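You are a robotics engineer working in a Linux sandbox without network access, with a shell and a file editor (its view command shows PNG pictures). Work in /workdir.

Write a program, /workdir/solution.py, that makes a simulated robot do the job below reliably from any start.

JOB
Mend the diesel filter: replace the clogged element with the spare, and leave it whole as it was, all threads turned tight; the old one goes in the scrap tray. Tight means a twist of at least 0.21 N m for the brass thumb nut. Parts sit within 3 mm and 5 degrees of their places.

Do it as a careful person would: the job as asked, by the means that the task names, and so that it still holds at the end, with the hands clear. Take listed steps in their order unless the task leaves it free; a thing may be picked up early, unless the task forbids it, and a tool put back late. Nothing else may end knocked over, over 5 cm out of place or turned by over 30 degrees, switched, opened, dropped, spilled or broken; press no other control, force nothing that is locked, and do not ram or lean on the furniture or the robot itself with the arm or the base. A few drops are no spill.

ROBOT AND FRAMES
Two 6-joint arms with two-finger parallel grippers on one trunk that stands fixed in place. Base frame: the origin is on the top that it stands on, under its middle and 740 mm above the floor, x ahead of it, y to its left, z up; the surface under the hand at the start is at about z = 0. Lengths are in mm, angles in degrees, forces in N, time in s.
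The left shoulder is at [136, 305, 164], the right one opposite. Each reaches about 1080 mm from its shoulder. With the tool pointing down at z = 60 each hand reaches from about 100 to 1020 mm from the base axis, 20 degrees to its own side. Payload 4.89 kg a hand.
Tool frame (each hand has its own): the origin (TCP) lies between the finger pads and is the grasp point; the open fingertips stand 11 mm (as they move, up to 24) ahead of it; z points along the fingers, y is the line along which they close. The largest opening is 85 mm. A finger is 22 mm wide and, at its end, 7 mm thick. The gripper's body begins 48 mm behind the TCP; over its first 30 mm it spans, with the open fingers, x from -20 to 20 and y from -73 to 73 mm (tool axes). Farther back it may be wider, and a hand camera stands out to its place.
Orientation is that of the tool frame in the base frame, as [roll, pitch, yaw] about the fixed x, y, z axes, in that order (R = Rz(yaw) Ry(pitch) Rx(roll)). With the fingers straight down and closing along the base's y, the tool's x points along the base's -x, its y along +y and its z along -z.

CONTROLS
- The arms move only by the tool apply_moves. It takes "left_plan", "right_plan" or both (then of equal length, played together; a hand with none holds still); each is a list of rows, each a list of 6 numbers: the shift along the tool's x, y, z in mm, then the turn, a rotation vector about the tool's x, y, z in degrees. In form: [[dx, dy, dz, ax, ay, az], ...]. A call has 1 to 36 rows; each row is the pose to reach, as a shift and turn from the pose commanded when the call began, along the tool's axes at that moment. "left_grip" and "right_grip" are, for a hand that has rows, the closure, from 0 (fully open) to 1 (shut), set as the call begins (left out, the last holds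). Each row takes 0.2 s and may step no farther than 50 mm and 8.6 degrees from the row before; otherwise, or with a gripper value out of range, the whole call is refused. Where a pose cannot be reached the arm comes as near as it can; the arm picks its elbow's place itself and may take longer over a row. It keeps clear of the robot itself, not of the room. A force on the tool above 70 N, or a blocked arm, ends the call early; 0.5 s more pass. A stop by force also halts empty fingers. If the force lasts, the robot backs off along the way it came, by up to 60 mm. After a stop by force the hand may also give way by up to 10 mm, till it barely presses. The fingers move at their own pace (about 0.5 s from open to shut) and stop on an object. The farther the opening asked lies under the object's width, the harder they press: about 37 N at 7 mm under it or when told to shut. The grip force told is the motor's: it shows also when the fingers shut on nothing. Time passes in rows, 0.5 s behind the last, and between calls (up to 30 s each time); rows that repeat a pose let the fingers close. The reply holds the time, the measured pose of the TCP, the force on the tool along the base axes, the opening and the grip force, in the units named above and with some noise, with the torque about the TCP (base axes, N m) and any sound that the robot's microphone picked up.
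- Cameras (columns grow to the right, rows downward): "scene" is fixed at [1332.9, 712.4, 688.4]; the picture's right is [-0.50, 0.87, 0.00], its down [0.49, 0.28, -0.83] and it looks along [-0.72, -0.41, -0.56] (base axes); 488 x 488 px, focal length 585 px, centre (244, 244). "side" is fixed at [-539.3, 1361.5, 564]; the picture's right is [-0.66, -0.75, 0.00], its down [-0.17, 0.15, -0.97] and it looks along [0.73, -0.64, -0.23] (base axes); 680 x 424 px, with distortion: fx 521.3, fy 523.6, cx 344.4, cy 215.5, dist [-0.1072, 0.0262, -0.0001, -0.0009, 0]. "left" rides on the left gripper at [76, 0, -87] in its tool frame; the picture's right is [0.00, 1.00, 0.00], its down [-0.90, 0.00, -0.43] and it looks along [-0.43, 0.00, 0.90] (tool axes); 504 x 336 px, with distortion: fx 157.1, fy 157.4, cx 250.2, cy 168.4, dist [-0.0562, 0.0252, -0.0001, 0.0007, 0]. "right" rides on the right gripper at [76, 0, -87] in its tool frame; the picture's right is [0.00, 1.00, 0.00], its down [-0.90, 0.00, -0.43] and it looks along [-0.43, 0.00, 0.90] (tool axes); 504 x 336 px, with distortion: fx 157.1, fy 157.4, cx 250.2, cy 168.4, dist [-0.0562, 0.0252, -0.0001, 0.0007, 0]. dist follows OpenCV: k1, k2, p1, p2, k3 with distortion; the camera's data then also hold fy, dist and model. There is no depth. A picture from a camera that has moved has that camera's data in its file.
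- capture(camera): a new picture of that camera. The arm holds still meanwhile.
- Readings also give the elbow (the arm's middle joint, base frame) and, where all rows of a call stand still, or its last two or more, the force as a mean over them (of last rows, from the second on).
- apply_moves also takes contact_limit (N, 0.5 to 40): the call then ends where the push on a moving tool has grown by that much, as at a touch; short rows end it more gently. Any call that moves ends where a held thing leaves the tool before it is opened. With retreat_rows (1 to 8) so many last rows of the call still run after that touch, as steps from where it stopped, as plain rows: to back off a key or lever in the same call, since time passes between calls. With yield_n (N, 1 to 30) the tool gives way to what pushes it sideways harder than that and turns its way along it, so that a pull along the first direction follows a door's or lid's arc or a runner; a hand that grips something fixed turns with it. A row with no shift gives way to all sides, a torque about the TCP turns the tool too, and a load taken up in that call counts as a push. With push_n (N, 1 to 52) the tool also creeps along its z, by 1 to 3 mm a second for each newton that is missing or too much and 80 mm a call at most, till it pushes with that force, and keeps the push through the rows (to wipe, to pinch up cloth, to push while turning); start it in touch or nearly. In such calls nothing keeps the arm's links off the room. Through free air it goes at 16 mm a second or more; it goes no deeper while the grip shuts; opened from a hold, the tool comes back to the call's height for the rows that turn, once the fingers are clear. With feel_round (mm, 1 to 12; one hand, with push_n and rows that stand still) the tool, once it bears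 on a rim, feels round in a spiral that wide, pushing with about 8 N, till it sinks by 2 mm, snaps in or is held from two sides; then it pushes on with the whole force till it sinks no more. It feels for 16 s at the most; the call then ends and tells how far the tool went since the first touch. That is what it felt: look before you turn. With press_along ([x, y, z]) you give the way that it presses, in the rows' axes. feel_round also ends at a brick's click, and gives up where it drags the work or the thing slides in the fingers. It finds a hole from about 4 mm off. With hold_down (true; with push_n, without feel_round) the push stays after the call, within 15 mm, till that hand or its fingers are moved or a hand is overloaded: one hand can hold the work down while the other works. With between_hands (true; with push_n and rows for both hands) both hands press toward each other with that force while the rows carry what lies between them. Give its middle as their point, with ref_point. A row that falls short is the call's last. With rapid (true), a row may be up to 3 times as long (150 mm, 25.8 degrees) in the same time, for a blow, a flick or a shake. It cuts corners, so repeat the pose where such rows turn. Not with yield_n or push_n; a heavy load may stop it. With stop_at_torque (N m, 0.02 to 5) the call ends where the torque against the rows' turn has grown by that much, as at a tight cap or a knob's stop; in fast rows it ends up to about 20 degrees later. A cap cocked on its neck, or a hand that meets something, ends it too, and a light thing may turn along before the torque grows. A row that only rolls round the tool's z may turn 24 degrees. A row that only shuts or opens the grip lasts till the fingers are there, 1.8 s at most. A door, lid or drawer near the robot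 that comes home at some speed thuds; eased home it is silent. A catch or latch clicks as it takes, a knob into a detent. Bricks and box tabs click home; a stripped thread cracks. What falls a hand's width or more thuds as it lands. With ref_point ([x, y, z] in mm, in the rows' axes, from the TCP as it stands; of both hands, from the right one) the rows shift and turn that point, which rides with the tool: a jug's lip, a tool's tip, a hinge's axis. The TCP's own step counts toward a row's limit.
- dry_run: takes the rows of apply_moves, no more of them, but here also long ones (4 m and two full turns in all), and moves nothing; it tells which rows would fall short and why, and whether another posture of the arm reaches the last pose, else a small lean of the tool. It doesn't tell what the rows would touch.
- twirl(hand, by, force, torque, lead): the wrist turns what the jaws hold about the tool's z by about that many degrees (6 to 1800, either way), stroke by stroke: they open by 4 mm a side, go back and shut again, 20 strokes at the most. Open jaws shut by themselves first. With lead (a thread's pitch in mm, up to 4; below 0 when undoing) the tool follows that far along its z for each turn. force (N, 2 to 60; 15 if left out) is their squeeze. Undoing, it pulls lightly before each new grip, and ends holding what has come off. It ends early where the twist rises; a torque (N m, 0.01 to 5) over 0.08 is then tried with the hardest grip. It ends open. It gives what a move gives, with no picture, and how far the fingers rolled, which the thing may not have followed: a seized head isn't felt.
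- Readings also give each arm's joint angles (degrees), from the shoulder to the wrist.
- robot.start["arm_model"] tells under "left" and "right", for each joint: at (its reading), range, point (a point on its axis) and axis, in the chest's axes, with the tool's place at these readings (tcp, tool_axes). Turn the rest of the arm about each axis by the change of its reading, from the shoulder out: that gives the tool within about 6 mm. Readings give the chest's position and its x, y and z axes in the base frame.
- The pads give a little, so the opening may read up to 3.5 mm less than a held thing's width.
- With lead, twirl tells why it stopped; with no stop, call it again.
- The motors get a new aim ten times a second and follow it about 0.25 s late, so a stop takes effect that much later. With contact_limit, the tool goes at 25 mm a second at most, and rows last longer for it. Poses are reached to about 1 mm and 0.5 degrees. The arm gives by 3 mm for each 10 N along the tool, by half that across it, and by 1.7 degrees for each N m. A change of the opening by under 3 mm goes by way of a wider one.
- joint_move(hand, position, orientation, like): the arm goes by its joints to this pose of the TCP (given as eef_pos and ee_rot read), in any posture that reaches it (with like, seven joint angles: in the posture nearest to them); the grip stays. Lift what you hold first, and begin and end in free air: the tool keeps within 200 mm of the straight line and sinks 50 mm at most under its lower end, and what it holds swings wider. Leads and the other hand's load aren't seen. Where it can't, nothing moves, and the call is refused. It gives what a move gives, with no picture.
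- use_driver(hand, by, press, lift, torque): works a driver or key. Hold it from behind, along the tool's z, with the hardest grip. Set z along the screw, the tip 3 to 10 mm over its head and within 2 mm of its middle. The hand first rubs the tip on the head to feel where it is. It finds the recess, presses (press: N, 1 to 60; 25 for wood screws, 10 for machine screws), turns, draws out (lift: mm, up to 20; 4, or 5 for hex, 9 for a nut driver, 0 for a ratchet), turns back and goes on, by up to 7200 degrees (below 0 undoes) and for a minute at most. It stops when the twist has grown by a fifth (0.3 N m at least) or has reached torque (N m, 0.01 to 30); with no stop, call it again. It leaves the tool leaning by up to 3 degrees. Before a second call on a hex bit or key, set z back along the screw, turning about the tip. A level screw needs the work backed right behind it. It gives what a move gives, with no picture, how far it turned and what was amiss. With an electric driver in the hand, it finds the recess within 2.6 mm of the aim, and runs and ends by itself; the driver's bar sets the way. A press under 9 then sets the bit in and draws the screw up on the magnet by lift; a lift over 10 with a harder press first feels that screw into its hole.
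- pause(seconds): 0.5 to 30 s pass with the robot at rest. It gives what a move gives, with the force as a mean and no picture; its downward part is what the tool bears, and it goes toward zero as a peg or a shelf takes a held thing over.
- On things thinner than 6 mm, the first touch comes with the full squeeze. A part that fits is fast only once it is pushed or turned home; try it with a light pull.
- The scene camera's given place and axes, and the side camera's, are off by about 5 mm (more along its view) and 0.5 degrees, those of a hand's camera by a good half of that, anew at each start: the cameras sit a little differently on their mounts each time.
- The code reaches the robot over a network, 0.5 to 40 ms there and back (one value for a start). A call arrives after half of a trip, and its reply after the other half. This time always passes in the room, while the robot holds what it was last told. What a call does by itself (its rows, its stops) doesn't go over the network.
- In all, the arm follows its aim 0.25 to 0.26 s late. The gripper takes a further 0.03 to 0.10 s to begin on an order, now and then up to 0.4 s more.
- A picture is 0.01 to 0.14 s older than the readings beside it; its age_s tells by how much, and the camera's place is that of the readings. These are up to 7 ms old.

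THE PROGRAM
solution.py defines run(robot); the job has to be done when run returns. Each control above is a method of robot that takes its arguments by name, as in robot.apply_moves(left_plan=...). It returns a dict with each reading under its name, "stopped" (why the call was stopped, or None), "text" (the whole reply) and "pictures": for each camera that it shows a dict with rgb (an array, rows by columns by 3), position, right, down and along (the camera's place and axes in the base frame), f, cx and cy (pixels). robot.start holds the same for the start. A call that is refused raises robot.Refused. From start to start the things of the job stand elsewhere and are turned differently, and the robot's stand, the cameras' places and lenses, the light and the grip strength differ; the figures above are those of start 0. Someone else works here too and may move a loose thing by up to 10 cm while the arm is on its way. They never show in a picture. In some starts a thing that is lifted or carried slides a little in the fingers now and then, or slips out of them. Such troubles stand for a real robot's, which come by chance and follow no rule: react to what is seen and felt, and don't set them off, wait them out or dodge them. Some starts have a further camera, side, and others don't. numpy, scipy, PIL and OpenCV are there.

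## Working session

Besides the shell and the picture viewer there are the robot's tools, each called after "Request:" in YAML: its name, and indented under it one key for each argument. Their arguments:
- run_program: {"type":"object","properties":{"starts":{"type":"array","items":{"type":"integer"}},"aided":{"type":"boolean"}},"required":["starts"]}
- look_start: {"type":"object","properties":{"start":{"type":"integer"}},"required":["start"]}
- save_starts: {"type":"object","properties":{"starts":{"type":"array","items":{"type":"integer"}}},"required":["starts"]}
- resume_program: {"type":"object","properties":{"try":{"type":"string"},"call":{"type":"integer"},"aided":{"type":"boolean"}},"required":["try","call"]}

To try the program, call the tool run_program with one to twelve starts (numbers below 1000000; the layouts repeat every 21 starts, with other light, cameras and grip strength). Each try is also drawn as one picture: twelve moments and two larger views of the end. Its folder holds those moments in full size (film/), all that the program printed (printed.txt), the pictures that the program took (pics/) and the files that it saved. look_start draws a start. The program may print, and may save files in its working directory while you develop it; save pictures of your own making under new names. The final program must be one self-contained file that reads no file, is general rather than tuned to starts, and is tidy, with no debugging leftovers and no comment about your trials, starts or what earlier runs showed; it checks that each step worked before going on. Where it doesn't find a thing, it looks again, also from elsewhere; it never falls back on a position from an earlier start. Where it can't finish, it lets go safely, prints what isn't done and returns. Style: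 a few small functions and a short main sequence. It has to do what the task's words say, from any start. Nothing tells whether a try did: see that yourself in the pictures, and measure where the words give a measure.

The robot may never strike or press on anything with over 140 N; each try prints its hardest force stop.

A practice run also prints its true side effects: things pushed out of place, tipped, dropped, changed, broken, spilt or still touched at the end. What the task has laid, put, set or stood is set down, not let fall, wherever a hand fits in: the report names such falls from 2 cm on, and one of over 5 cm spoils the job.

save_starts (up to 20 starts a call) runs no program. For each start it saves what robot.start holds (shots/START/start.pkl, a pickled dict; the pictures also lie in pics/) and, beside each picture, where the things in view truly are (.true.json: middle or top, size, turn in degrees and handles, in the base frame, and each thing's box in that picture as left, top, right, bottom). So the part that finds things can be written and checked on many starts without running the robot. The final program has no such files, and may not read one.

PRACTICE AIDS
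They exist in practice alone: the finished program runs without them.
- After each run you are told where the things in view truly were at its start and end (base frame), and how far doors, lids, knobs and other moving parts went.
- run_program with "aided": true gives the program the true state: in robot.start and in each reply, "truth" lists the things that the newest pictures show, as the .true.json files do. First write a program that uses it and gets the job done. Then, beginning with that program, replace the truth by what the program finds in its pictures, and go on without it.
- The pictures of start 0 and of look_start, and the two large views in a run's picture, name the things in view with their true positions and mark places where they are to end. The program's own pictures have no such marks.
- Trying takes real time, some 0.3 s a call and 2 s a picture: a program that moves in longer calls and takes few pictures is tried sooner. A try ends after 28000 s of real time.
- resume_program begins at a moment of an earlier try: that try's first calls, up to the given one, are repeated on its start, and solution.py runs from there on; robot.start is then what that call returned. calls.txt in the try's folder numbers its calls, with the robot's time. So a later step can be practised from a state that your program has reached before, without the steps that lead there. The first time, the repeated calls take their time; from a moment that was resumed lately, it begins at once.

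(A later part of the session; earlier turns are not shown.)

```bash
cd /workdir; sed -n 740,1100p dev/main.py
```

```text
    middles = np.arange(part.seat - 6, STUD_TOP - part.mouth + 6) + part.height / 2
    if match(view, part, at_height(np.tile(bench.stud, (len(middles), 1)), middles)).max() < 0.25:
        return None
    top = feel_top(arm, bench.stud, part.seat + part.height - 5)
    return top and top - part.height


# Handling

def take_hold(bench, part, middle, axis):
    """Shut the fingers on a part and note how it sits in them once the pads have squared it up."""
    arm = bench.arm
    own = axis @ arm.axes
    own = unit(own * ([0, 1, 0] if abs(own[1]) > 0.7 else [1, 0, 1]))
    bench.hold = (middle - arm.position) @ arm.axes * [1, 0, 1], own if own[2] < 0 or part in ONE_WAY_UP else -own
    arm.clasp(part, extent(part, axis, arm.axes[:, 1]))


def grasps(bench, part, middle, axis, leans):
    """The ways to take a loose part: a fallen one aslant, so that the hand can right it, or else by its two ends."""
    bearing = np.degrees(np.arctan2(axis[1], axis[0]))
    yaws = YAWS if abs(axis[2]) > 0.97 else (bearing + np.arange(0, 360, 90 if abs(axis[2]) < 0.3 else 180)) % 360 - 180
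    for heading in [(yaw, lean) for yaw in np.clip(yaws, -MAX_YAW, MAX_YAW) for lean in leans]:
        axes = tool_axes(heading)
        cosine = -axis @ axes[:, 2]
        tilt = np.degrees(np.arccos(0.9999 * (cosine if part in ONE_WAY_UP else abs(cosine))))
        effort = (heading[1] ** 2 + tilt ** 2) / 60 + extent(part, axis, axes[:, 1])
        yield effort + bench.awkwardness(part, middle, axis, heading), middle, axis, heading


def hover_over(bench, part, middle, axis):
    """Bring the open hand over a loose part; by touch from where anything could be in its way."""
    arm = bench.arm
    heading = bench.best_heading(part, grasps(bench, part, middle, axis, range(-50, 51, 5)))
    axes = tool_axes(heading)
    tcp = tcp_on(part, middle, axis, axes)
    hover = tcp[2] + (55 if is_tall(part) else 35)
    clear = max(tcp[2] + bench.intrusion(part, middle, axis, axes).max() + 20, LOOSE_TOP + FINGER, hover)
    arm.set_gap(opening(extent(part, axis, axes[:, 1])))
    arm.travel(at_height(tcp, max(clear, TURNING)), heading)
    arm.move(at_height(tcp, clear))
    if hover < clear - 3 and arm.touch_down(hover, step=5):
        raise Mishap("something is in the hand's way")


def close_in(bench, part):
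    """Find a loose part and hover over it, following it if it moves; its middle and its axis, from foot to top."""
    for attempt in range(4):
        middle, axis = spot(bench, part)
        unmoved = attempt and apart(middle, bench.places[part]) < 4
        alignment = axis @ bench.axes.get(part, np.zeros(3))
        if abs(alignment) < 0.7 and part in ONE_WAY_UP:
            bench.unsure.add(part)
        axis = -axis if alignment < -0.7 else axis
        bench.places[part], bench.axes[part] = middle, axis
        hover_over(bench, part, middle, axis)
        middles = at_height(grid(middle, 21, 1.5), middle[2])
        score, *closely = best_pose([bench.look()], part, middles, np.tile(axis, (len(middles), 1)))
        if score > 0.3 and apart(closely[0], middle) < 8:
            return closely
        if unmoved:
            return middle, axis
    raise Mishap("it is not where it seems to be")


def pick_up(bench, part):
    """Take a loose part; True if it is known to have stood the right way up."""
    arm = bench.arm
    middle, axis = close_in(bench, part)
    tcp = tcp_on(part, middle, axis, tool_axes(arm.heading))
    arm.settle(at_height(tcp, arm.position[2]), within=1.5)
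    if arm.touch_down(tcp[2], step=5, limit=4) and arm.position[2] > tcp[2] + 7:
        raise Mishap("the fingers have met something on the way down")
    rest = max(arm.position[2] - tcp[2] - 2, 0) * UP
    arm.settle(tcp + rest)
    take_hold(bench, part, middle + rest, axis)
    arm.move(arm.aim + 15 * UP, step=10)
    return axis[2] > 0.97 and part not in bench.unsure


def carry(bench, place, heading):
    """Take the held part level to over a place, no higher than the things on the way ask."""
    arm = bench.arm
    poses = np.linspace(np.r_[arm.aim[:2], arm.heading], np.r_[place[:2], heading], 30)
    height = max(bench.clear_height(pose[:2], pose[2:]) for pose in poses)
    arm.rise(height)
    arm.move(at_height(place, max(height, arm.aim[2])), heading)


def landing(bench, place):
    """The heading, middle and axis for the held part at a place: upright if the hand can lean so far, or else lying."""
    part, (x, y, z) = bench.arm.load, bench.hold[1]
    tilt = np.degrees(np.arctan2(x, -z)) if abs(y) < 0.7 else 90
    upright = abs(tilt) < MAX_LEAN + 15
    lean = np.clip(-tilt if upright else np.copysign(90, tilt) - tilt, -MAX_LEAN, MAX_LEAN)

    def option(yaw):
        axis = tool_axes((yaw, lean)) @ bench.hold[1]
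        middle = at_height(place, bench.floors(place, part) + resting_height(part, axis))
        regrasp = 0 if upright else min(grasp[0] for grasp in grasps(bench, part, middle, axis, (-45, 45)))
        return bench.awkwardness(part, middle, axis, (yaw, lean)) + regrasp, middle, axis, (yaw, lean)

    heading = bench.best_heading(part, map(option, YAWS))
    return heading, *option(heading[0])[1:3]


def bring(bench, place):
    """Bring the held part over a place, ready to land; the TCP, middle and axis that it will then rest with."""
    for _ in range(3):
        heading, middle, axis = landing(bench, place)
        rest = middle - tool_axes(heading) @ bench.hold[0]
        carry(bench, rest, heading)
        if not bench.hold_changed():
            break
    return rest, middle, axis


def set_down(bench, rest, middle, axis):
    """Lower the held part by touch to where it rests, and let go."""
    arm, part = bench.arm, bench.arm.load
    if arm.aim[2] > rest[2] + LOOSE_TOP + 10:
        arm.move(rest + LOOSE_TOP * UP)
    touched = arm.touch_down(rest[2] + 8, step=5) or arm.touch_down(rest[2] - 40, step=2)
    if not touched or arm.position[2] > rest[2] + 19:
        bench.room[bench.cells(grid(middle, 40, bench.CELL))] = 0
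        raise Mishap("it has not come to rest where it should")
    bench.places[part], bench.axes[part] = middle, axis
    arm.set_gap(opening(arm.width))
    arm.rise(max(arm.aim[2] + 60, LOW))


def park(bench):
    """Set the held part down on a free spot; if it may be upside down, feel whether its top is there."""
    arm, part = bench.arm, bench.arm.load
    place = bench.free_spot()
    set_down(bench, *bring(bench, place))
    if part in bench.unsure and abs(bench.axes[part][2]) > 0.5:
        top = resting_height(part, UP) + part.height / 2
        arm.travel(at_height(place, LOW), PLUMB)
        arm.move(at_height(place, max(top + FINGER + 20, LOOSE_TOP + FINGER)))
        bench.axes[part] = UP if (feel_top(arm, place, top - 8) or 0) > top - 2.3 else -UP
        bench.unsure.remove(part)


def grip_on_stud(bench, part, foot):
    arm = bench.arm
    tcp = at_height(bench.stud, foot + part.hold)
    if arm.aim[2] > tcp[2] + 5 and arm.move(tcp, step=5, contact_limit=5):
        raise Mishap("the fingers have met something on the way down")
    arm.settle(tcp)
    take_hold(bench, part, at_height(bench.stud, foot + part.height / 2), UP)


def regrip_nut(bench, wrist, foot):
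    bench.arm.set_gap(2 * NUT.radius + 13)
    bench.arm.wind(wrist)
    grip_on_stud(bench, NUT, foot)


def unscrew(bench, foot):
    """Undo the nut stroke by stroke till a light pull lifts it."""
    arm, feed = bench.arm, PITCH * STROKE / 360
    for stroke in range(12):
        regrip_nut(bench, -STROKE / 2, min(foot + stroke * feed, THREAD_START))
        arm.roll(-STROKE, -feed)
        if not arm.move(arm.aim + 8 * UP, step=4, contact_limit=5):
            arm.move(arm.aim + 12 * UP)
            return arm.wind(0)
    raise Mishap("it does not come off the thread")


def may_be_on_stud(bench, part):
    return apart(bench.places.get(part, bench.stud), bench.stud) < 45


def take(bench, part):
    """Get a part into the fingers, from the stud or from wherever it has got to; True if it stood the right way up."""
    foot = feel_on_stud(bench, part) if may_be_on_stud(bench, part) else None
    bench.places.setdefault(part, bench.stud)
    if foot is None:
        return pick_up(bench, part)
    foot = part.seat if abs(foot - part.seat) < 2.5 else foot
    if part is NUT:
        unscrew(bench, foot)
    else:
        bench.arm.set_gap(opening(2 * part.radius))
        grip_on_stud(bench, part, foot)
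        bench.arm.move(at_height(bench.stud, max(foot, STUD_TOP) + 5 + part.hold), step=12, yield_n=3)
    return True


def put_aside(bench, part):
    take(bench, part)
    park(bench)
    score, bench.places[part], _ = bench.search([bench.look()], part, bench.places[part], 130)
    if score < 0.3:
        raise Mishap("it is not where it was set down")


def update_tray(bench, view):
    """True if the tray is still where it was."""
    score, tray = find_tray(view, bench.tray, 130)
    unmoved = score < 0.4 or apart(tray, bench.tray) < 15
    bench.tray = tray if score > 0.4 else bench.tray
    return unmoved


def scrap(bench, part):
    """Set the part down in the middle of the tray."""
    take(bench, part)
    for _ in range(3):
        resting = bring(bench, bench.tray[:2])
        if update_tray(bench, bench.look()):
            break
    set_down(bench, *resting)
    view = bench.look_from(bench.tray, LOW)
    update_tray(bench, view)
    score, bench.places[part], _ = bench.search([view], part, bench.tray, 130)
    if score < 0.25 or bench.off_tray(bench.places[part]) > -15:
        raise Mishap("it is not in the tray")


def enter(bench):
    """Lower the held part till the stud is in its bore, feeling round for it if need be; its foot's height then."""
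    arm, part = bench.arm, bench.arm.load
    foot, tip = bench.held_point(part.height), at_height(bench.stud, STUD_TOP - part.mouth)

    def depth():
        return tip[2] - (arm.position + arm.axes @ foot)[2]

    if arm.touch_down(arm.aim[2] + depth() + 4, step=5, limit=4):
        raise Mishap("it has met something short of the stud")
    arm.settle(tip + 4 * UP, foot, within=0.5)
    if arm.touch_down(arm.aim[2] + depth() - 10, step=2) and depth() < 4:
        arm.play(np.zeros((2, 6)), push_n=6, feel_round=4, press_along=(-arm.aim_axes[2]).tolist())
    if depth() < 2:
        raise Mishap("the stud has not found its bore")
    return tip[2] - depth()


def is_seated(bench, part):
    """A nut counts as seated once it is on its thread."""
    foot = feel_on_stud(bench, part)
    return foot is not None and part.seat - 3 < foot < (THREAD_START if part is NUT else part.seat) + 2.5


def fit(bench, part):
    """Slide a part over the stud down to its seat; the nut only as far as its thread."""
    arm = bench.arm
    if not (may_be_on_stud(bench, part) and is_seated(bench, part)):
        for _ in range(5):
            if take(bench, part):
                break
            park(bench)
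        else:
            raise Mishap("it will not stand upright")
        bring(bench, bench.stud)
        bench.places[part] = bench.stud
        to_go = enter(bench) - part.seat
        if part is not NUT:
            rest = arm.position[2] - to_go
            if to_go > 8:
                arm.touch_down(rest + 6, step=5, limit=12, yield_n=2)
            arm.touch_down(rest - 6, step=2, limit=6)
        if not is_seated(bench, part):
            raise Mishap("it is not on its seat")
    bench.places.pop(part, None)


def screw_down(bench, part):
    """Run the nut down its thread, then twist it in small steps till it is tight."""
    arm, feed = bench.arm, PITCH * STROKE / 360
    fit(bench, part)
    start = min(arm.position[2] - 10 - FINGER - part.height, THREAD_START)
    for stroke in range(10):
        foot = max(start - stroke * feed, part.seat)
        regrip_nut(bench, STROKE / 2, foot)
        if not arm.roll(STROKE, feed, press=0.7, step=10, stop_at_torque=0.22):
            continue
        regrip_nut(bench, 0, foot)
        for _ in range(15):
            arm.roll(3)
            if arm.twist > TIGHT:
                if (feel_on_stud(bench, part) or STUD_TOP) > part.seat + 2.5:
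                    raise Mishap("it has gone tight above its seat")
                return
    raise Mishap("it does not go tight")


def free_hand(bench):
    """After a mishap: note where a part fell, put down what the hand still holds, and draw back."""
    arm = bench.arm
    if arm.lost:
        bench.axes.pop(arm.lost, None)
        bench.places[arm.lost], arm.lost = arm.position, None
    if arm.load:
        clear = at_height(arm.aim, max(arm.aim[2], STUD_TOP + 5 + arm.load.hold))
        if apart(arm.position, bench.stud) > 40 or not arm.move(clear, step=5, contact_limit=15):
            park(bench)
    if arm.aim[2] < LOW - 3:
        arm.set_gap(opening(arm.gap))
        arm.rise(LOW)


def persist(bench, step, *parts):
    """Do a step, starting it afresh after a mishap; True once it is done."""
    bench.failed.clear()
    for attempt in range(10):
        try:
            if attempt:
                free_hand(bench)
            step(bench, *parts)
            return True
        except Mishap as mishap:
            bench.failed.append(bench.arm.heading)
            print(" ".join([step.__name__] + [part.name for part in parts]) + ":", mishap)
    return False


def withdraw(bench):
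    free_hand(bench)
    bench.arm.travel(bench.arm.nearest(at_height(bench.arm.aim, HIGH)), PLUMB)


def run(robot):
    bench = Bench(robot)
    steps = [(survey,), (put_aside, NUT), (put_aside, COVER), (put_aside, RING), (scrap, CLOGGED),
             (fit, SPARE), (fit, RING), (fit, COVER), (screw_down, NUT)]
    while steps and persist(bench, *steps[0]):
        steps.pop(0)
    persist(bench, withdraw)
    for step, *parts in steps:
        print("Not done:", step.__name__.replace("_", " "), *(part.name for part in parts))
```

```bash
cd /workdir; cat dev/lg.sh; cat dev/mk.sh; cat dev/wrap.py; cat dev/e7.py; cat dev/e6.py; cat dev/ed.py; ls runs | tail -12
```

```text
#!/bin/bash
# lg.sh dir from_t to_t : non-motion log lines plus stopped/forceful calls
awk -v a=${2:-0} -v b=${3:-9999} '{ if (match($0, / t[0-9]+/)) t=substr($0, RSTART+2, RLENGTH-2)+0; if (t>=a && t<=b) print }' /workdir/runs/$1/log.txt | { if [ -z "$4" ]; then grep -v '^      c'; else cat; fi; } | sed -e 's/ rel \[.*//' -e 's/\.0\b//g' -e "s/'//g" -e 's/stopped in row/STOP/' -e 's/(left hand): the force on the tool changed.*//' -e 's/left_grip: \(0\.[0-9][0-9]\)[0-9]*/g\1/' -e 's/contact_limit/cl/' -e 's/^ *//' | cut -c1-170
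#!/bin/bash
# mk.sh [extra files]: main + logging wrapper -> solution.py
cd /workdir; cat dev/main.py dev/wrap.py "$@" > solution.py; (cd /tmp; python -B -c "import sys; sys.path.insert(0,'/workdir'); import solution") && echo built


# ---- development logging
import pickle, sys, time, traceback
_run, _N, _T = run, [0], {}
_TRUE = {NUT: 'brass thumb nut', COVER: 'filter cover', RING: 'pressure ring', CLOGGED: 'clogged element', SPARE: 'spare'}
_log = open('log.txt', 'w', buffering=1)
def _r(x):
    if isinstance(x, Part): return x.name.split()[0]
    if isinstance(x, (tuple, list)): return '(' + ' '.join(_r(y) for y in x) + ')'
    if isinstance(x, np.ndarray): return '[' + ' '.join(f'{v:.1f}' for v in x.ravel()[:8]) + ']'
    if isinstance(x, (float, np.floating)): return f'{x:.2f}'
    return str(x) if isinstance(x, (int, bool, str, type(None), np.integer, np.bool_)) else ''
def _spy(owner, name, truth=False):
    f = getattr(owner, name) if owner else globals()[name]
    def g(*a, **k):
        out = f(*a, **k); parts = [x for x in a if isinstance(x, Part)] or [_B[0].arm.load]
        t = _T.get(_TRUE.get(parts[0])) if truth else None
        tt = '' if not t else f" TRUE {t['centre']} tilt {t['tilt']} rel {_r((np.array(t['centre']) - _B[0].arm.position) @ _B[0].arm.axes)}"
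        print(f"{_N[0]:3d} t{_C[0]:.0f} {name} {_r(parts[0]) if parts[0] else ''} -> {_r(out)}{tt}", file=_log); return out
    g.__name__ = name
    setattr(owner, name, g) if owner else globals().__setitem__(name, g)
_B, _C = [None], [0]
_init = Bench.__init__
def _init2(self, robot): _init(self, robot); _B[0] = self
Bench.__init__ = _init2
for _n in ('search',): _spy(Bench, _n, True)
for _n in ('free_spot', 'best_heading'): _spy(Bench, _n)
for _n in ('find_slide', 'feel_on_stud', 'spot', 'propped_pose'): _spy(None, _n, True)
for _n in ('calibrate', 'find_tray', 'enter', 'wood_tint'): _spy(None, _n)
class _Robot:
    def __init__(s, r): s.r, s.start, s.Refused, s.k = r, r.start, r.Refused, 0
    def __getattr__(s, n): return getattr(s.r, n)
    def capture(s, camera):
        r = s.r.capture(camera=camera); s.k += 1; _N[0] += 1; t = r.get('truth') or []
        _T.clear(); _T.update({x['name']: x for x in (t['things'] if isinstance(t, dict) else t)})
        b = _B[0]; a = b.arm
        pickle.dump(dict(pic=r['pictures'][camera], p=a.position, R=a.axes, gap=a.gap, truth=r.get('truth'), call=s.k, load=a.load and a.load.name,
                         state={k: (v if k not in ('places', 'axes') else {p.name: q for p, q in v.items()}) for k, v in vars(b).items() if k not in ('arm', 'room', 'skyline', 'unsure', 'earlier')}), open(f'{_N[0]:03d}.pkl', 'wb'))
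        if b.room is not None and 'saved' not in vars(s): s.saved = pickle.dump((b.room, b.skyline), open('chart.pkl', 'wb'))
        return r
    def apply_moves(s, **k):
        r = s.r.apply_moves(**k); s.k += 1; _C[0] = r['clock']; o = {a: b for a, b in k.items() if a not in ('left_plan', 'press_along')}
        print(f"      c{s.k} t{r['clock']:.1f} n{len(k['left_plan'])} {_r(np.array(k['left_plan'][-1]))} {o or ''} at {_r(np.array(r['left_eef_pos']))} F{_r(np.array(r['left_ft_force']))} Tz {r['left_ft_torque'][2]} gap {r['left_finger_gap']}/{r['left_grip_force']} {(r['stopped'] or '')[:75]} {r.get('sound') or ''}", file=_log)
        return r
_print = print
def print(*a, **k):
    _print(*a, **k)
    if 'file' not in k: _print(f'!!! t{_C[0]:.0f}', *a, file=_log)
def run(robot):
    try: _run(_Robot(robot))
    except Exception: traceback.print_exc(file=_log); raise

# experiment: lay parts down in awkward places, to practise the recovery
import random
_grasps, _only = grasps, [None]
def grasps(bench, part, middle, axis, leans):
    for g in _grasps(bench, part, middle, axis, leans):
        if not _only[0] or _only[0](g): yield g
def _lay(bench, part, place, headings, keep):
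    _only[0] = keep
    try: pick_up(bench, part)
    finally: _only[0] = None
    if place is None: place = bench.free_spot()
    def option(h):
        axis = tool_axes(h) @ bench.hold[1]; middle = at_height(place, bench.floors(place, part) + resting_height(part, axis))
        return bench.awkwardness(part, middle, axis, h), middle, axis, h
    h = bench.best_heading(part, map(option, headings(bench.arm.heading))); _, middle, axis, _ = option(h)
    rest = middle - tool_axes(h) @ bench.hold[0]; carry(bench, rest, h); set_down(bench, rest, middle, axis)
def _knock(bench, part, name, place, bearing):
    _print(f"!!! t{_C[0]:.0f} KNOCK {part.name} {name} to {_r(np.array(place))} {bearing:.0f}", file=_log); bench.failed.clear()
    try:
        _lay(bench, part, None, lambda h: [(y, -h[1]) for y in YAWS], lambda g: abs(g[3][1]) == 45)
        yaws = [y for y in ((bearing + 90 + 180) % 360 - 180, (bearing - 90 + 180) % 360 - 180) if abs(y) < 172]
        _lay(bench, part, np.array(place[:2], float), lambda h: [(y, l) for y in yaws for l in range(-40, 41, 5)], lambda g: abs(g[2] @ tool_axes(g[3])[:, 1]) > 0.7)
    except Mishap as m:
        print('KNOCK failed:', m); free_hand(bench)
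    bench.axes.pop(part, None); bench.places[part] = bench.places[part] + [25, -20, 0]; bench.failed.clear()
    _print(f"!!! t{_C[0]:.0f} KNOCKED", file=_log)
def _scene(bench, part, name):
    t, r = bench.tray, part.radius + 3; turn = (t[2] + 45) % 90 - 45
    side = lambda a, d: at_height(t, 0) + d * level(turn + a)
    return dict(cabin=([318 + r, 280, 0], 90), blue=([318 + r, 390, 0], 90), traywall=(side(180, 58 - r), turn + 90), trayside=(side(-90, 58 - r), turn),
                outside=(side(180, 66 + r), turn + 90), far=([1005, 440 if bench.places.get(SPARE, [0, 0])[1] < 370 or part is SPARE else 290, 0], 80), farslant=([985, 400, 0], 130),
                beyond=([908 + r, 325, 0], 90), plate=([830, 365 + r, 0], 10), edge=([470, 470, 0], 15), leaflet=([470, 192 + r + 25, 0], 8))[name]
_PLANS = [dict(nut='cabin', spare='beyond'), dict(ring='traywall', nut='far'), dict(nut='trayside', spare='outside'), dict(), dict(), dict(nut='outside', cover='plate')]
_NAMES = {NUT: 'nut', COVER: 'cover', RING: 'ring', SPARE: 'spare'}
_fit, _done = fit, set()
def fit(bench, part):
    x = bench.tray[0]; plan = _PLANS[_PICK[min(_PICK, key=lambda k: np.hypot(k[0] - bench.tray[0], k[1] - bench.tray[1]))]]
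    if part not in _done and _NAMES[part] in plan:
        _done.add(part); name = plan[_NAMES[part]]; _knock(bench, part, name, *_scene(bench, part, name))
    _fit(bench, part)
def screw_down(bench, part): fit(bench, part)
_spy(None, 'feel_top')
_PICK = {(626, 345): 0, (633, 409): 1, (653, 380): 2, (671, 380): 3, (639, 328): 4, (694, 372): 5}

# experiment: let go of the load at random rows of free moves, to practise the recovery
import random
_P, _SKIP_SCREW = 0.05, True
_apply = _Robot.apply_moves
_rng, _count = [None], {}
def _apply2(s, **k):
    a = _B[0].arm
    if _rng[0] is None: _rng[0] = random.Random(hash(tuple(np.round(s.start['pictures']['scene']['position'], 1))) + _SALT)
    rows = np.array(k['left_plan']); free = a.load and set(k) <= {'left_plan', 'contact_limit'} and np.abs(rows[:, :3]).max() > 25
    if free and _count.get(a.load.name, 0) < 2 and a.position[2] > 25:
        for i in range(1, len(rows)):
            if _rng[0].random() < _P * (0.25 if 'contact_limit' in k else 1):
                _count[a.load.name] = _count.get(a.load.name, 0) + 1; r = _apply(s, **dict(k, left_plan=rows[:i].tolist()))
                if r['stopped']: return r
                step = rows[i] - rows[i - 1]
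                _print(f"!!! t{_C[0]:.0f} DROP {a.load.name} at {_r(np.array(r['left_eef_pos']))} {_r(np.array(a.heading))}", file=_log)
                _apply(s, left_plan=[step.tolist()], left_grip=1 - (a.gap + 12) / 85)
                r = _apply(s, left_plan=[[0] * 6] * 3, left_grip=1 - (2 * a.load.radius - 13) / 85)
                return dict(r, stopped='the held thing has left the tool')
    return _apply(s, **k)
_Robot.apply_moves = _apply2
_spy(None, 'feel_top')
if _SKIP_SCREW:
    def screw_down(bench, part): fit(bench, part)
_SALT = 3
"""tiny patch helper: sub(old,new), fn(name,newtext) on dev/main.py"""
import re
P='/workdir/dev/main.py'
S=[open(P).read()]
def sub(old,new,n=1):
    assert S[0].count(old)==n,(S[0].count(old),old); S[0]=S[0].replace(old,new)
def fn(name,new):
    m=re.search(r'^( *)(def|class) '+name+r'\b.*?(?=\n\n+\1?(def |class |# )|\Z)',S[0],re.S|re.M); assert m,name
    ind=m.group(1); start=m.start()
    e=re.compile(r'\n\n+(?= {0,%d}(def |class |# ))'%len(ind)).search(S[0],start)
    end=e.start() if e else len(S[0].rstrip())
    if new.strip(): S[0]=S[0][:start]+new.strip('\n')+S[0][end:]
    else: S[0]=S[0][:start]+S[0][e.end():]
def save(): open(P,'w').write(S[0])
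021_start77
021_start80
022_start63
022_start66
022_start69
022_start85
022_start89
022_start98
023_start110
023_start84
023_start87
023_start90
```

```bash
cd /workdir; dev/lg.sh 023_start110 600 800 all 2>&1 | cut -c1-200 | head -120
```

```text
c451 t600 n1 [-0.7 0.8 -0 -0 -0.4 -0]  at [832.2 322.7 240] F[-0.4 0.5 0.5] Tz -0.02 gap 80.5/0.1  
c453 t601.2 n1 [0 0 0 0 0 0] {g0.69} at [832.2 322.7 240] F[0.3 -0.2 0] Tz 0.02 gap 26.4/0  
c454 t602.6 n1 [2.4 -2.9 -0 0 0 -0]  at [828.9 318.7 239.9] F[0.3 -0.3 0] Tz 0 gap 26.4/0  
c455 t603.4 n1 [-0.6 0.8 -0.1 0 0 0]  at [828 319.5 241] F[1 -0.4 -0.1] Tz 0 gap 26.4/0  
c456 t604.1 n1 [-1.3 0.2 0.7 0 0 0]  at [829.2 319.4 241] F[0 0.7 -0.6] Tz 0.01 gap 26.4/0  
c457 t609.2 n22 [0 0 105.4 0 0 0] {cl: 3} at [829.6 316.9 139.7] F[-0.6 -0.1 0.4] Tz 0.01 gap 26.4/0 STOP 22 
c458 t609.9 n1 [0 0 -10 -0 -0.2 0.1]  at [829.3 316.7 149.2] F[-0.2 0.3 1.3] Tz 0.04 gap 26.4/0  
96 t610 feel_top  -> 115.70
96 t610 feel_on_stud cover -> 35.70 TRUE [830, 319, 76] tilt 0
!!! t610 KNOCK thumb nut far to [1005 440 0] 80
c459 t611 n1 [0 0 0 0 0 0] {left_grip: 0} at [829.5 316.9 149.2] F[-0.2 0.3 -0.1] Tz 0.03 gap 85.3/0  
c460 t611.7 n1 [-0 -0 -30.3 -0 0 -0]  at [830.6 315.9 179.7] F[-0.4 -0.4 0] Tz 0.01 gap 85.3/0  
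c461 t614 n9 [362.6 -1.1 -0 -0 0 -0]  at [465.1 317.4 181.2] F[-0.3 0 -0.2] Tz 0.03 gap 85.3/0.2  
97 t614 search thumb -> (0.63 [466.9 315.9 9.8] [-0 0 1]) TRUE [466, 316, 8] tilt 0
97 t614 spot thumb -> ([466.9 315.9 9.8] [-0 0 1]) TRUE [466, 316, 8] tilt 0
97 t614 best_heading thumb -> (0 -45)
c463 t616.6 n1 [0 0 0 0 0 0] {g0.37} at [465.9 317.3 181.5] F[-0.3 -0.1 0.2] Tz 0.02 gap 53.4/0  
c464 t617.5 n2 [-0 0 -60 0 0 0]  at [465.6 317.1 242.2] F[0.1 0 0.7] Tz -0.02 gap 53.4/0  
c465 t618.2 n1 [-12.7 0.1 0 0 0 0]  at [478.9 317.5 241.3] F[-0.6 0.1 -0.3] Tz 0.01 gap 53.4/0.1  
c466 t620.1 n6 [0 0 0 -0 45 -0]  at [479.6 317.3 240.2] F[-0.1 0.3 -1] Tz -0.01 gap 53.4/0  
c467 t621.2 n3 [-89.1 -0 89.1 0 0 0]  at [474.7 315.8 112.3] F[0 -0.1 -0.5] Tz -0.03 gap 53.4/0  
c468 t623.9 n11 [-37.3 -0 37.3 -0 -0 0] {cl: 3} at [478.8 317 61.7] F[-0.5 0.4 -0.5] Tz 0.03 gap 53.4/0  
c470 t624.7 n1 [0.3 -1 0.3 0 0 0]  at [478.1 316.4 60.8] F[-0.3 -0.3 -0.1] Tz 0.03 gap 53.4/0.1  
c471 t626.6 n7 [-24.7 -0 24.7 0 -0 0] {cl: 4} at [479 315.6 26.5] F[-0.5 0.1 -0.1] Tz 0.03 gap 53.4/0  
c472 t627.3 n1 [0.3 -0.1 0.5 0 0 0]  at [478.3 316.5 26.5] F[0 0.2 0.2] Tz -0.01 gap 53.4/0  
c473 t628 n1 [-0.1 -0.7 0.2 0 -0 0]  at [477.6 315.7 26.1] F[-1 0.4 0.8] Tz -0.01 gap 53.4/0  
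c474 t628.9 n1 [0 0 0 0 0 0] {g0.78} at [477.6 315.6 26] F[0.1 0.1 1.2] Tz -0.02 gap 31.8/32.9  
c475 t629.8 n2 [10.6 0 -10.6 -0 0 0]  at [477.9 315.3 40.8] F[-0.5 -0.6 -0.9] Tz 0.03 gap 31.8/33.1  
98 t630 free_spot thumb -> [465.8 315.8]
98 t630 best_heading thumb -> (-75 45)
c476 t630.6 n1 [11.5 0 -11.5 0 -0 0]  at [478 315.1 57.7] F[-0.2 -0.3 -0.4] Tz -0.03 gap 31.8/33  
c477 t634.1 n15 [12 17.4 12 0 -75.7 82.2]  at [460.7 332.7 58] F[0 -0.5 -0.3] Tz 0 gap 31.8/32.3  
c478 t635.6 n5 [15.1 -0 15.1 -0 -0 -0] {cl: 3} at [461.5 332 35.9] F[-1.1 -0.8 -1.1] Tz -0.04 gap 31.8/32.8  
c479 t637.4 n25 [33.9 -0 33.9 -0 -0 -0] {cl: 3} at [461.4 332.7 27.4] F[0 0.6 -0.5] Tz -0.03 gap 31.8/32.3 STOP 6 
c480 t638.3 n1 [0 0 0 0 0 0] {g0.37} at [461.4 332.7 27.3] F[-0.6 -0.3 0] Tz 0.01 gap 54.1/0.1  
c481 t639.6 n4 [-108.3 -0 -107.5 -0.1 0.2 -0.1]  at [460.2 333.5 179.6] F[0.1 0.3 -0.5] Tz -0.01 gap 54.1/0  
c482 t640.5 n1 [0 0 0 0 0 0] {left_grip: 0} at [460.3 333.5 179.5] F[-0.2 0 -0.3] Tz 0 gap 84.6/0.1  
c483 t642.2 n6 [0 0 0 -0 45 0]  at [461.9 331.3 179.9] F[-0.5 0.4 -0.1] Tz 0 gap 84.6/0.1  
c484 t644.7 n10 [-17.5 -0.1 -0 -0 -0 -75]  at [466.8 315.2 179.5] F[-0.6 -0.4 -0.4] Tz -0.02 gap 84.6/0.1  
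99 t645 search thumb -> (0.42 [477.5 319 15.7] [-0.3 1 -0]) TRUE [478, 318, 16] tilt 90
c486 t647 n2 [-0 -0 -60 0 -0 0]  at [465.8 312.4 239.4] F[0.5 -0.4 1.1] Tz 0 gap 84.6/0  
c487 t647.9 n2 [-0 -0 -80 -0 -0 0]  at [464.8 313.9 317.4] F[-0.2 -0.2 0.6] Tz -0.01 gap 84.6/0  
c488 t648.6 n1 [0 0 0 0 0 -3.8]  at [466.3 314.8 318.1] F[0.4 -0.2 -0.2] Tz -0.02 gap 84.6/0.2  
c490 t650.3 n6 [0 0 0 0 0 119.8]  at [466.3 315.4 319.5] F[0 0.5 -0.2] Tz 0 gap 84.6/0.1  
c492 t653 n11 [0 0 0 0 0 -240.3]  at [466.4 315.3 319.4] F[0.3 1 -0.2] Tz 0 gap 84.6/0  
102 t653 search thumb -> (0.29 [476.6 319.1 15.7] [-0.3 0.9 -0]) TRUE [478, 318, 16] tilt 90
c494 t656 n2 [3.3 -10.8 80 -0 -0 -0]  at [476.8 319 239.9] F[-0.2 -0.8 0.7] Tz -0.02 gap 84.6/0.1  
c495 t656.7 n1 [0 0 0 0 0 -0.3]  at [477 319.2 239.6] F[0.3 0.5 -0.3] Tz 0.01 gap 84.6/0  
c497 t658.5 n6 [0 0 0 0 0 119.7]  at [477.5 318.1 240.3] F[0.2 0.1 0.5] Tz -0.02 gap 84.6/0.1  
c499 t660.2 n6 [0 0 0 0 0 120]  at [475.8 317.5 240.4] F[0 0.3 -0.2] Tz -0.02 gap 84.6/0  
105 t660 search thumb -> (0.32 [476.7 319.1 15.7] [-0.3 1 -0]) TRUE [478, 318, 16] tilt 90
105 t660 propped_pose thumb -> (0.35 [476.9 319.1 19] [0.3 -1 0]) TRUE [478, 318, 16] tilt 90
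c501 t666.1 n9 [150.4 319.6 -80 -0 -0 -0]  at [831.9 321.5 320.9] F[0.2 0.1 0.5] Tz -0.03 gap 84.6/0.1  
c502 t666.8 n1 [0 0 0 0 0 2.3]  at [831.3 320.7 320.3] F[0.4 -0.5 -0.2] Tz 0 gap 84.6/0  
c504 t668.5 n6 [0 0 0 0 0 -119.7]  at [829.4 319.9 319.9] F[-0.7 -0.5 -0.1] Tz 0 gap 84.6/0.1  
c506 t670.2 n6 [0 0 0 0 0 -120.1]  at [830.7 319.9 319.7] F[-0.7 0.4 0.6] Tz 0.01 gap 84.6/0  
108 t670 search thumb -> (0.01 [499.3 316.9 9.8] [0 -0 1]) TRUE [478, 318, 16] tilt 90
c508 t674 n5 [-121.7 145.9 -0 0 -0 -0]  at [638.4 345.3 321.4] F[-0.1 0.5 0.2] Tz -0.01 gap 84.6/0  
c509 t674.7 n1 [0 0 0 0 0 -3.4]  at [639.6 344.7 321.1] F[-0.1 -0.6 0.8] Tz 0.03 gap 84.6/0  
c511 t676.4 n6 [0 0 0 0 0 119.7]  at [641.6 345.3 320] F[0.4 0.7 0] Tz -0.03 gap 84.6/0.2  
c513 t678.1 n6 [0 0 0 0 0 119.8]  at [640.6 344.4 319.7] F[0.7 -0.4 0.1] Tz 0.03 gap 84.6/0  
111 t678 search thumb -> (0.30 [476.8 318.7 15.7] [-0.3 1 -0]) TRUE [478, 318, 16] tilt 90
c515 t681.7 n5 [-89.6 -140.4 80 -0 -0 0]  at [477.5 319.4 240.2] F[-0.4 -0.6 0] Tz -0.02 gap 84.6/0  
c516 t682.4 n1 [0 0 0 0 0 1.6]  at [477.3 319.4 240.1] F[0.1 0.3 -0.1] Tz -0.03 gap 84.6/0.1  
c518 t684.1 n6 [0 0 0 0 0 -119.7]  at [476.9 318.4 240.2] F[1.2 -0.2 -0.3] Tz -0.02 gap 84.6/0.1  
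c520 t685.9 n6 [0 0 0 0 0 -119.8]  at [476.9 318.4 240] F[0.2 -0.3 0.1] Tz 0.02 gap 84.6/0  
114 t686 search thumb -> (0.33 [476.4 319.1 15.7] [-0.3 1 -0]) TRUE [478, 318, 16] tilt 90
114 t686 propped_pose thumb -> (0.34 [476.5 319.1 17.1] [0.3 -1 0]) TRUE [478, 318, 16] tilt 90
c522 t690.5 n3 [-54.8 -8.5 -80 0 -0 -0]  at [451.2 368 320.7] F[0.9 0.2 -0.6] Tz -0.02 gap 84.6/0.1  
c523 t691.2 n1 [0 0 0 0 0 -8.2]  at [452 366.9 320.6] F[0.5 0.3 -0.2] Tz 0.01 gap 84.6/0.1  
c525 t692.9 n6 [0 0 0 0 0 120.2]  at [452.9 368.2 320] F[0.3 -0.6 -0.7] Tz -0.01 gap 84.6/0  
c527 t694.6 n6 [0 0 0 0 0 119.6]  at [453 367.9 319.6] F[0.4 1 -0.4] Tz -0.01 gap 84.6/0  
117 t695 search thumb -> (0.35 [476.7 318.8 15.7] [-0.3 0.9 -0]) TRUE [478, 318, 16] tilt 90
c529 t697.8 n3 [-40.6 37.6 80 -0 -0 0]  at [478.6 319.7 242] F[0.1 -0.5 0.4] Tz -0.03 gap 84.6/0.1  
c530 t698.5 n1 [0 0 0 0 0 8.3]  at [478 319.2 242.4] F[-0.3 0.5 -0.8] Tz 0.02 gap 84.6/0.1  
c532 t700.4 n6 [0 0 0 0 0 -120]  at [477.6 318.5 240.5] F[1.2 0.7 -0.3] Tz 0.01 gap 84.6/0.2  
c534 t702.1 n6 [0 0 0 0 0 -120]  at [477.6 318.5 240.3] F[-0.1 0.2 0.4] Tz 0 gap 84.6/0  
120 t702 search thumb -> (0.34 [476.5 319.5 15.7] [-0.3 1 -0]) TRUE [478, 318, 16] tilt 90
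120 t702 propped_pose thumb -> (0.33 [476.6 319.5 16.7] [0.3 -1 0]) TRUE [478, 318, 16] tilt 90
120 t702 spot thumb -> ([476.5 319.5 15.7] [-0.3 1 -0]) TRUE [478, 318, 16] tilt 90
120 t702 best_heading thumb -> (17.20 0)
c536 t706.9 n1 [0 0 0 0 0 0] {g0.56} at [477.7 318.6 240.2] F[-0.3 0.9 -0.8] Tz -0.01 gap 36.6/0.1  
c537 t710.2 n14 [-0.7 -0.2 -0 0 -0 107.1]  at [477.2 318.2 240.8] F[0.7 -0.1 0.3] Tz 0.01 gap 36.6/0.1  
c538 t711.3 n3 [0 0 126 0 -0 0]  at [479.2 317.2 114.1] F[-0.4 -0.4 0.3] Tz -0.03 gap 36.6/0.1  
c539 t713.8 n10 [0 0 45.3 -0 -0 -0] {cl: 3} at [476.6 318.6 68.5] F[0 -0.5 -0.4] Tz -0.04 gap 36.6/0  
c541 t715.8 n7 [0 0 35 0 -0 -0] {cl: 4} at [476.4 319 33.2] F[-0.4 -0.5 0.1] Tz 0.03 gap 36.6/0.2  
c542 t716.5 n1 [-0.6 0.1 -0.4 0 -0 -0]  at [477.5 319.5 33.2] F[0.7 -0.5 -0.3] Tz 0.02 gap 36.6/0.1  
c543 t717.4 n1 [0 0 0 0 0 0] {g0.97} at [477.4 319.5 33.3] F[-0.5 0.7 0.3] Tz -0.01 gap 15.1/32.2  
c544 t718.3 n2 [-0 -0 -15 0 -0 -0]  at [476.8 319.3 49.3] F[-0.4 0.2 -0.2] Tz 0.02 gap 15.1/32.7  
121 t718 best_heading thumb -> (-10 25)
c545 t719.5 n3 [-0 -0 -80.1 0 -0 -0]  at [477 320.2 130.8] F[-0.4 1.3 -0.4] Tz -0.02 gap 15.1/32.5  
c546 t723.2 n16 [-533.7 -38 0 5.9 -24.5 26.8]  at [1000.3 441 126.7] F[-1 -0.2 -0.3] Tz 0.03 gap 15.1/33.1  
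c547 t727.3 n18 [37.8 0 81 -0 0 -0] {cl: 3} at [998.9 440.9 37.6] F[0 -0.2 -0.2] Tz 0.01 gap 15.1/33.1  
c548 t729 n25 [20.3 0 43.5 -0 0 -0] {cl: 3} at [999.1 441 32] F[-0.3 -0.1 0] Tz -0.01 gap 15.1/33 STOP 6 
c549 t729.9 n1 [0 0 0 0 0 0] {g0.56} at [999.1 441 32] F[0.3 -0.4 0.1] Tz -0.01 gap 36.9/0.1  
c550 t731.2 n4 [-61.6 -0 -134.6 -0 -0.4 0]  at [995.4 437.6 179.4] F[0.1 -0.1 0.7] Tz 0.03 gap 36.9/0.1  
!!! t731 KNOCKED
c551 t732.3 n1 [0 0 0 0 0 0] {left_grip: 0} at [995.5 437.5 179.4] F[0.3 -0.3 0.5] Tz 0.01 gap 85.2/0.1  
c552 t733.2 n2 [-25.4 0 -54.4 0 -0 -0]  at [995.9 440.9 239.3] F[0.4 0.1 -0.8] Tz 0.02 gap 85.2/0.1  
c553 t734.6 n4 [86.6 -19.1 -40.4 -0 25 -0]  at [900.2 436.9 239] F[-0.4 -0.1 0.3] Tz 0.02 gap 85.2/0.1  
c554 t735.5 n2 [30.7 -24.5 -80 -0 0 0]  at [865.7 419.2 320.3] F[0.9 0.4 -0.1] Tz -0.01 gap 85.2/0.1  
c555 t736.3 n1 [0 0 0 0 0 -19.4]  at [865.6 419.7 320] F[0.1 0.6 0.2] Tz 0.01 gap 85.2/0.1  
c557 t738 n6 [0 0 0 0 0 120]  at [864.8 420.8 318.4] F[-0.1 0.5 -0.2] Tz -0.02 gap 85.2/0.1  
c559 t740.7 n11 [0 0 0 0 0 -240.7]  at [865 420.5 318.8] F[0.3 0.2 0.2] Tz -0.03 gap 85.2/0.1  
124 t741 search thumb -> (0.21 [984.3 449.5 9.8] [-0 -0 1]) TRUE [983, 444, 16] tilt 90
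c561 t743.6 n3 [1.6 -43.5 80 -0 -0 -0]  at [898.1 449.9 239.6] F[0.1 0.4 -0.6] Tz -0.02 gap 85.2/0  
c562 t744.4 n1 [0 0 0 0 0 -0.9]  at [899 448.6 239.5] F[0.2 -0.1 -0.2] Tz 0.02 gap 85.2/0.2  
c564 t746.1 n6 [0 0 0 0 0 119.7]  at [900 447.8 239.7] F[0.1 -0.6 -0.1] Tz 0.03 gap 85.2/0.2  
c566 t747.8 n6 [0 0 0 0 0 120.1]  at [900 447.4 239.7] F[0.6 1.3 -0.4] Tz 0.03 gap 85.2/0.1  
127 t748 search thumb -> (0.34 [983.5 445.3 15.7] [0.2 1 -0]) TRUE [983, 444, 16] tilt 90
127 t748 propped_pose thumb -> (0.28 [983.9 446.9 16.2] [-0.3 -0.7 0.7]) TRUE [983, 444, 16] tilt 90
c568 t752.8 n4 [-143.3 -26.8 -80 -0 -0 0]  at [827.5 323.1 320.3] F[0 0.1 0.2] Tz 0 gap 85.2/0  
c569 t753.5 n1 [0 0 0 0 0 8.7]  at [827.7 322.4 320.5] F[-0.6 0.7 0.4] Tz 0.01 gap 85.2/0.1  
c571 t755.2 n6 [0 0 0 0 0 -120.2]  at [827.4 319.9 318.6] F[0.3 0.7 0.1] Tz -0.02 gap 85.2/0.2  
c573 t756.9 n6 [0 0 0 0 0 -119.6]  at [827.8 320 319.5] F[-0.6 0.5 0.7] Tz -0.01 gap 85.2/0.1  
130 t757 search thumb -> (0.35 [985.1 447.6 9.8] [-0 0 1]) TRUE [983, 444, 16] tilt 90
c575 t760.3 n4 [-67.7 -127.5 80 0 -0 -0]  at [898.6 450.3 240.7] F[0.8 -1.2 0.1] Tz 0.01 gap 85.2/0.1  
c576 t761 n1 [0 0 0 0 0 -9]  at [898.8 447.9 240.2] F[-0.9 0.1 -0.3] Tz 0 gap 85.2/0  
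c578 t762.8 n6 [0 0 0 0 0 120]  at [899.6 445.9 238.8] F[0.2 -0.3 -0.3] Tz 0 gap 85.2/0.1  
c580 t764.5 n6 [0 0 0 0 0 120.3]  at [900.1 444.7 238.1] F[0.4 -0.2 -0.7] Tz 0.02 gap 85.2/0.1  
```

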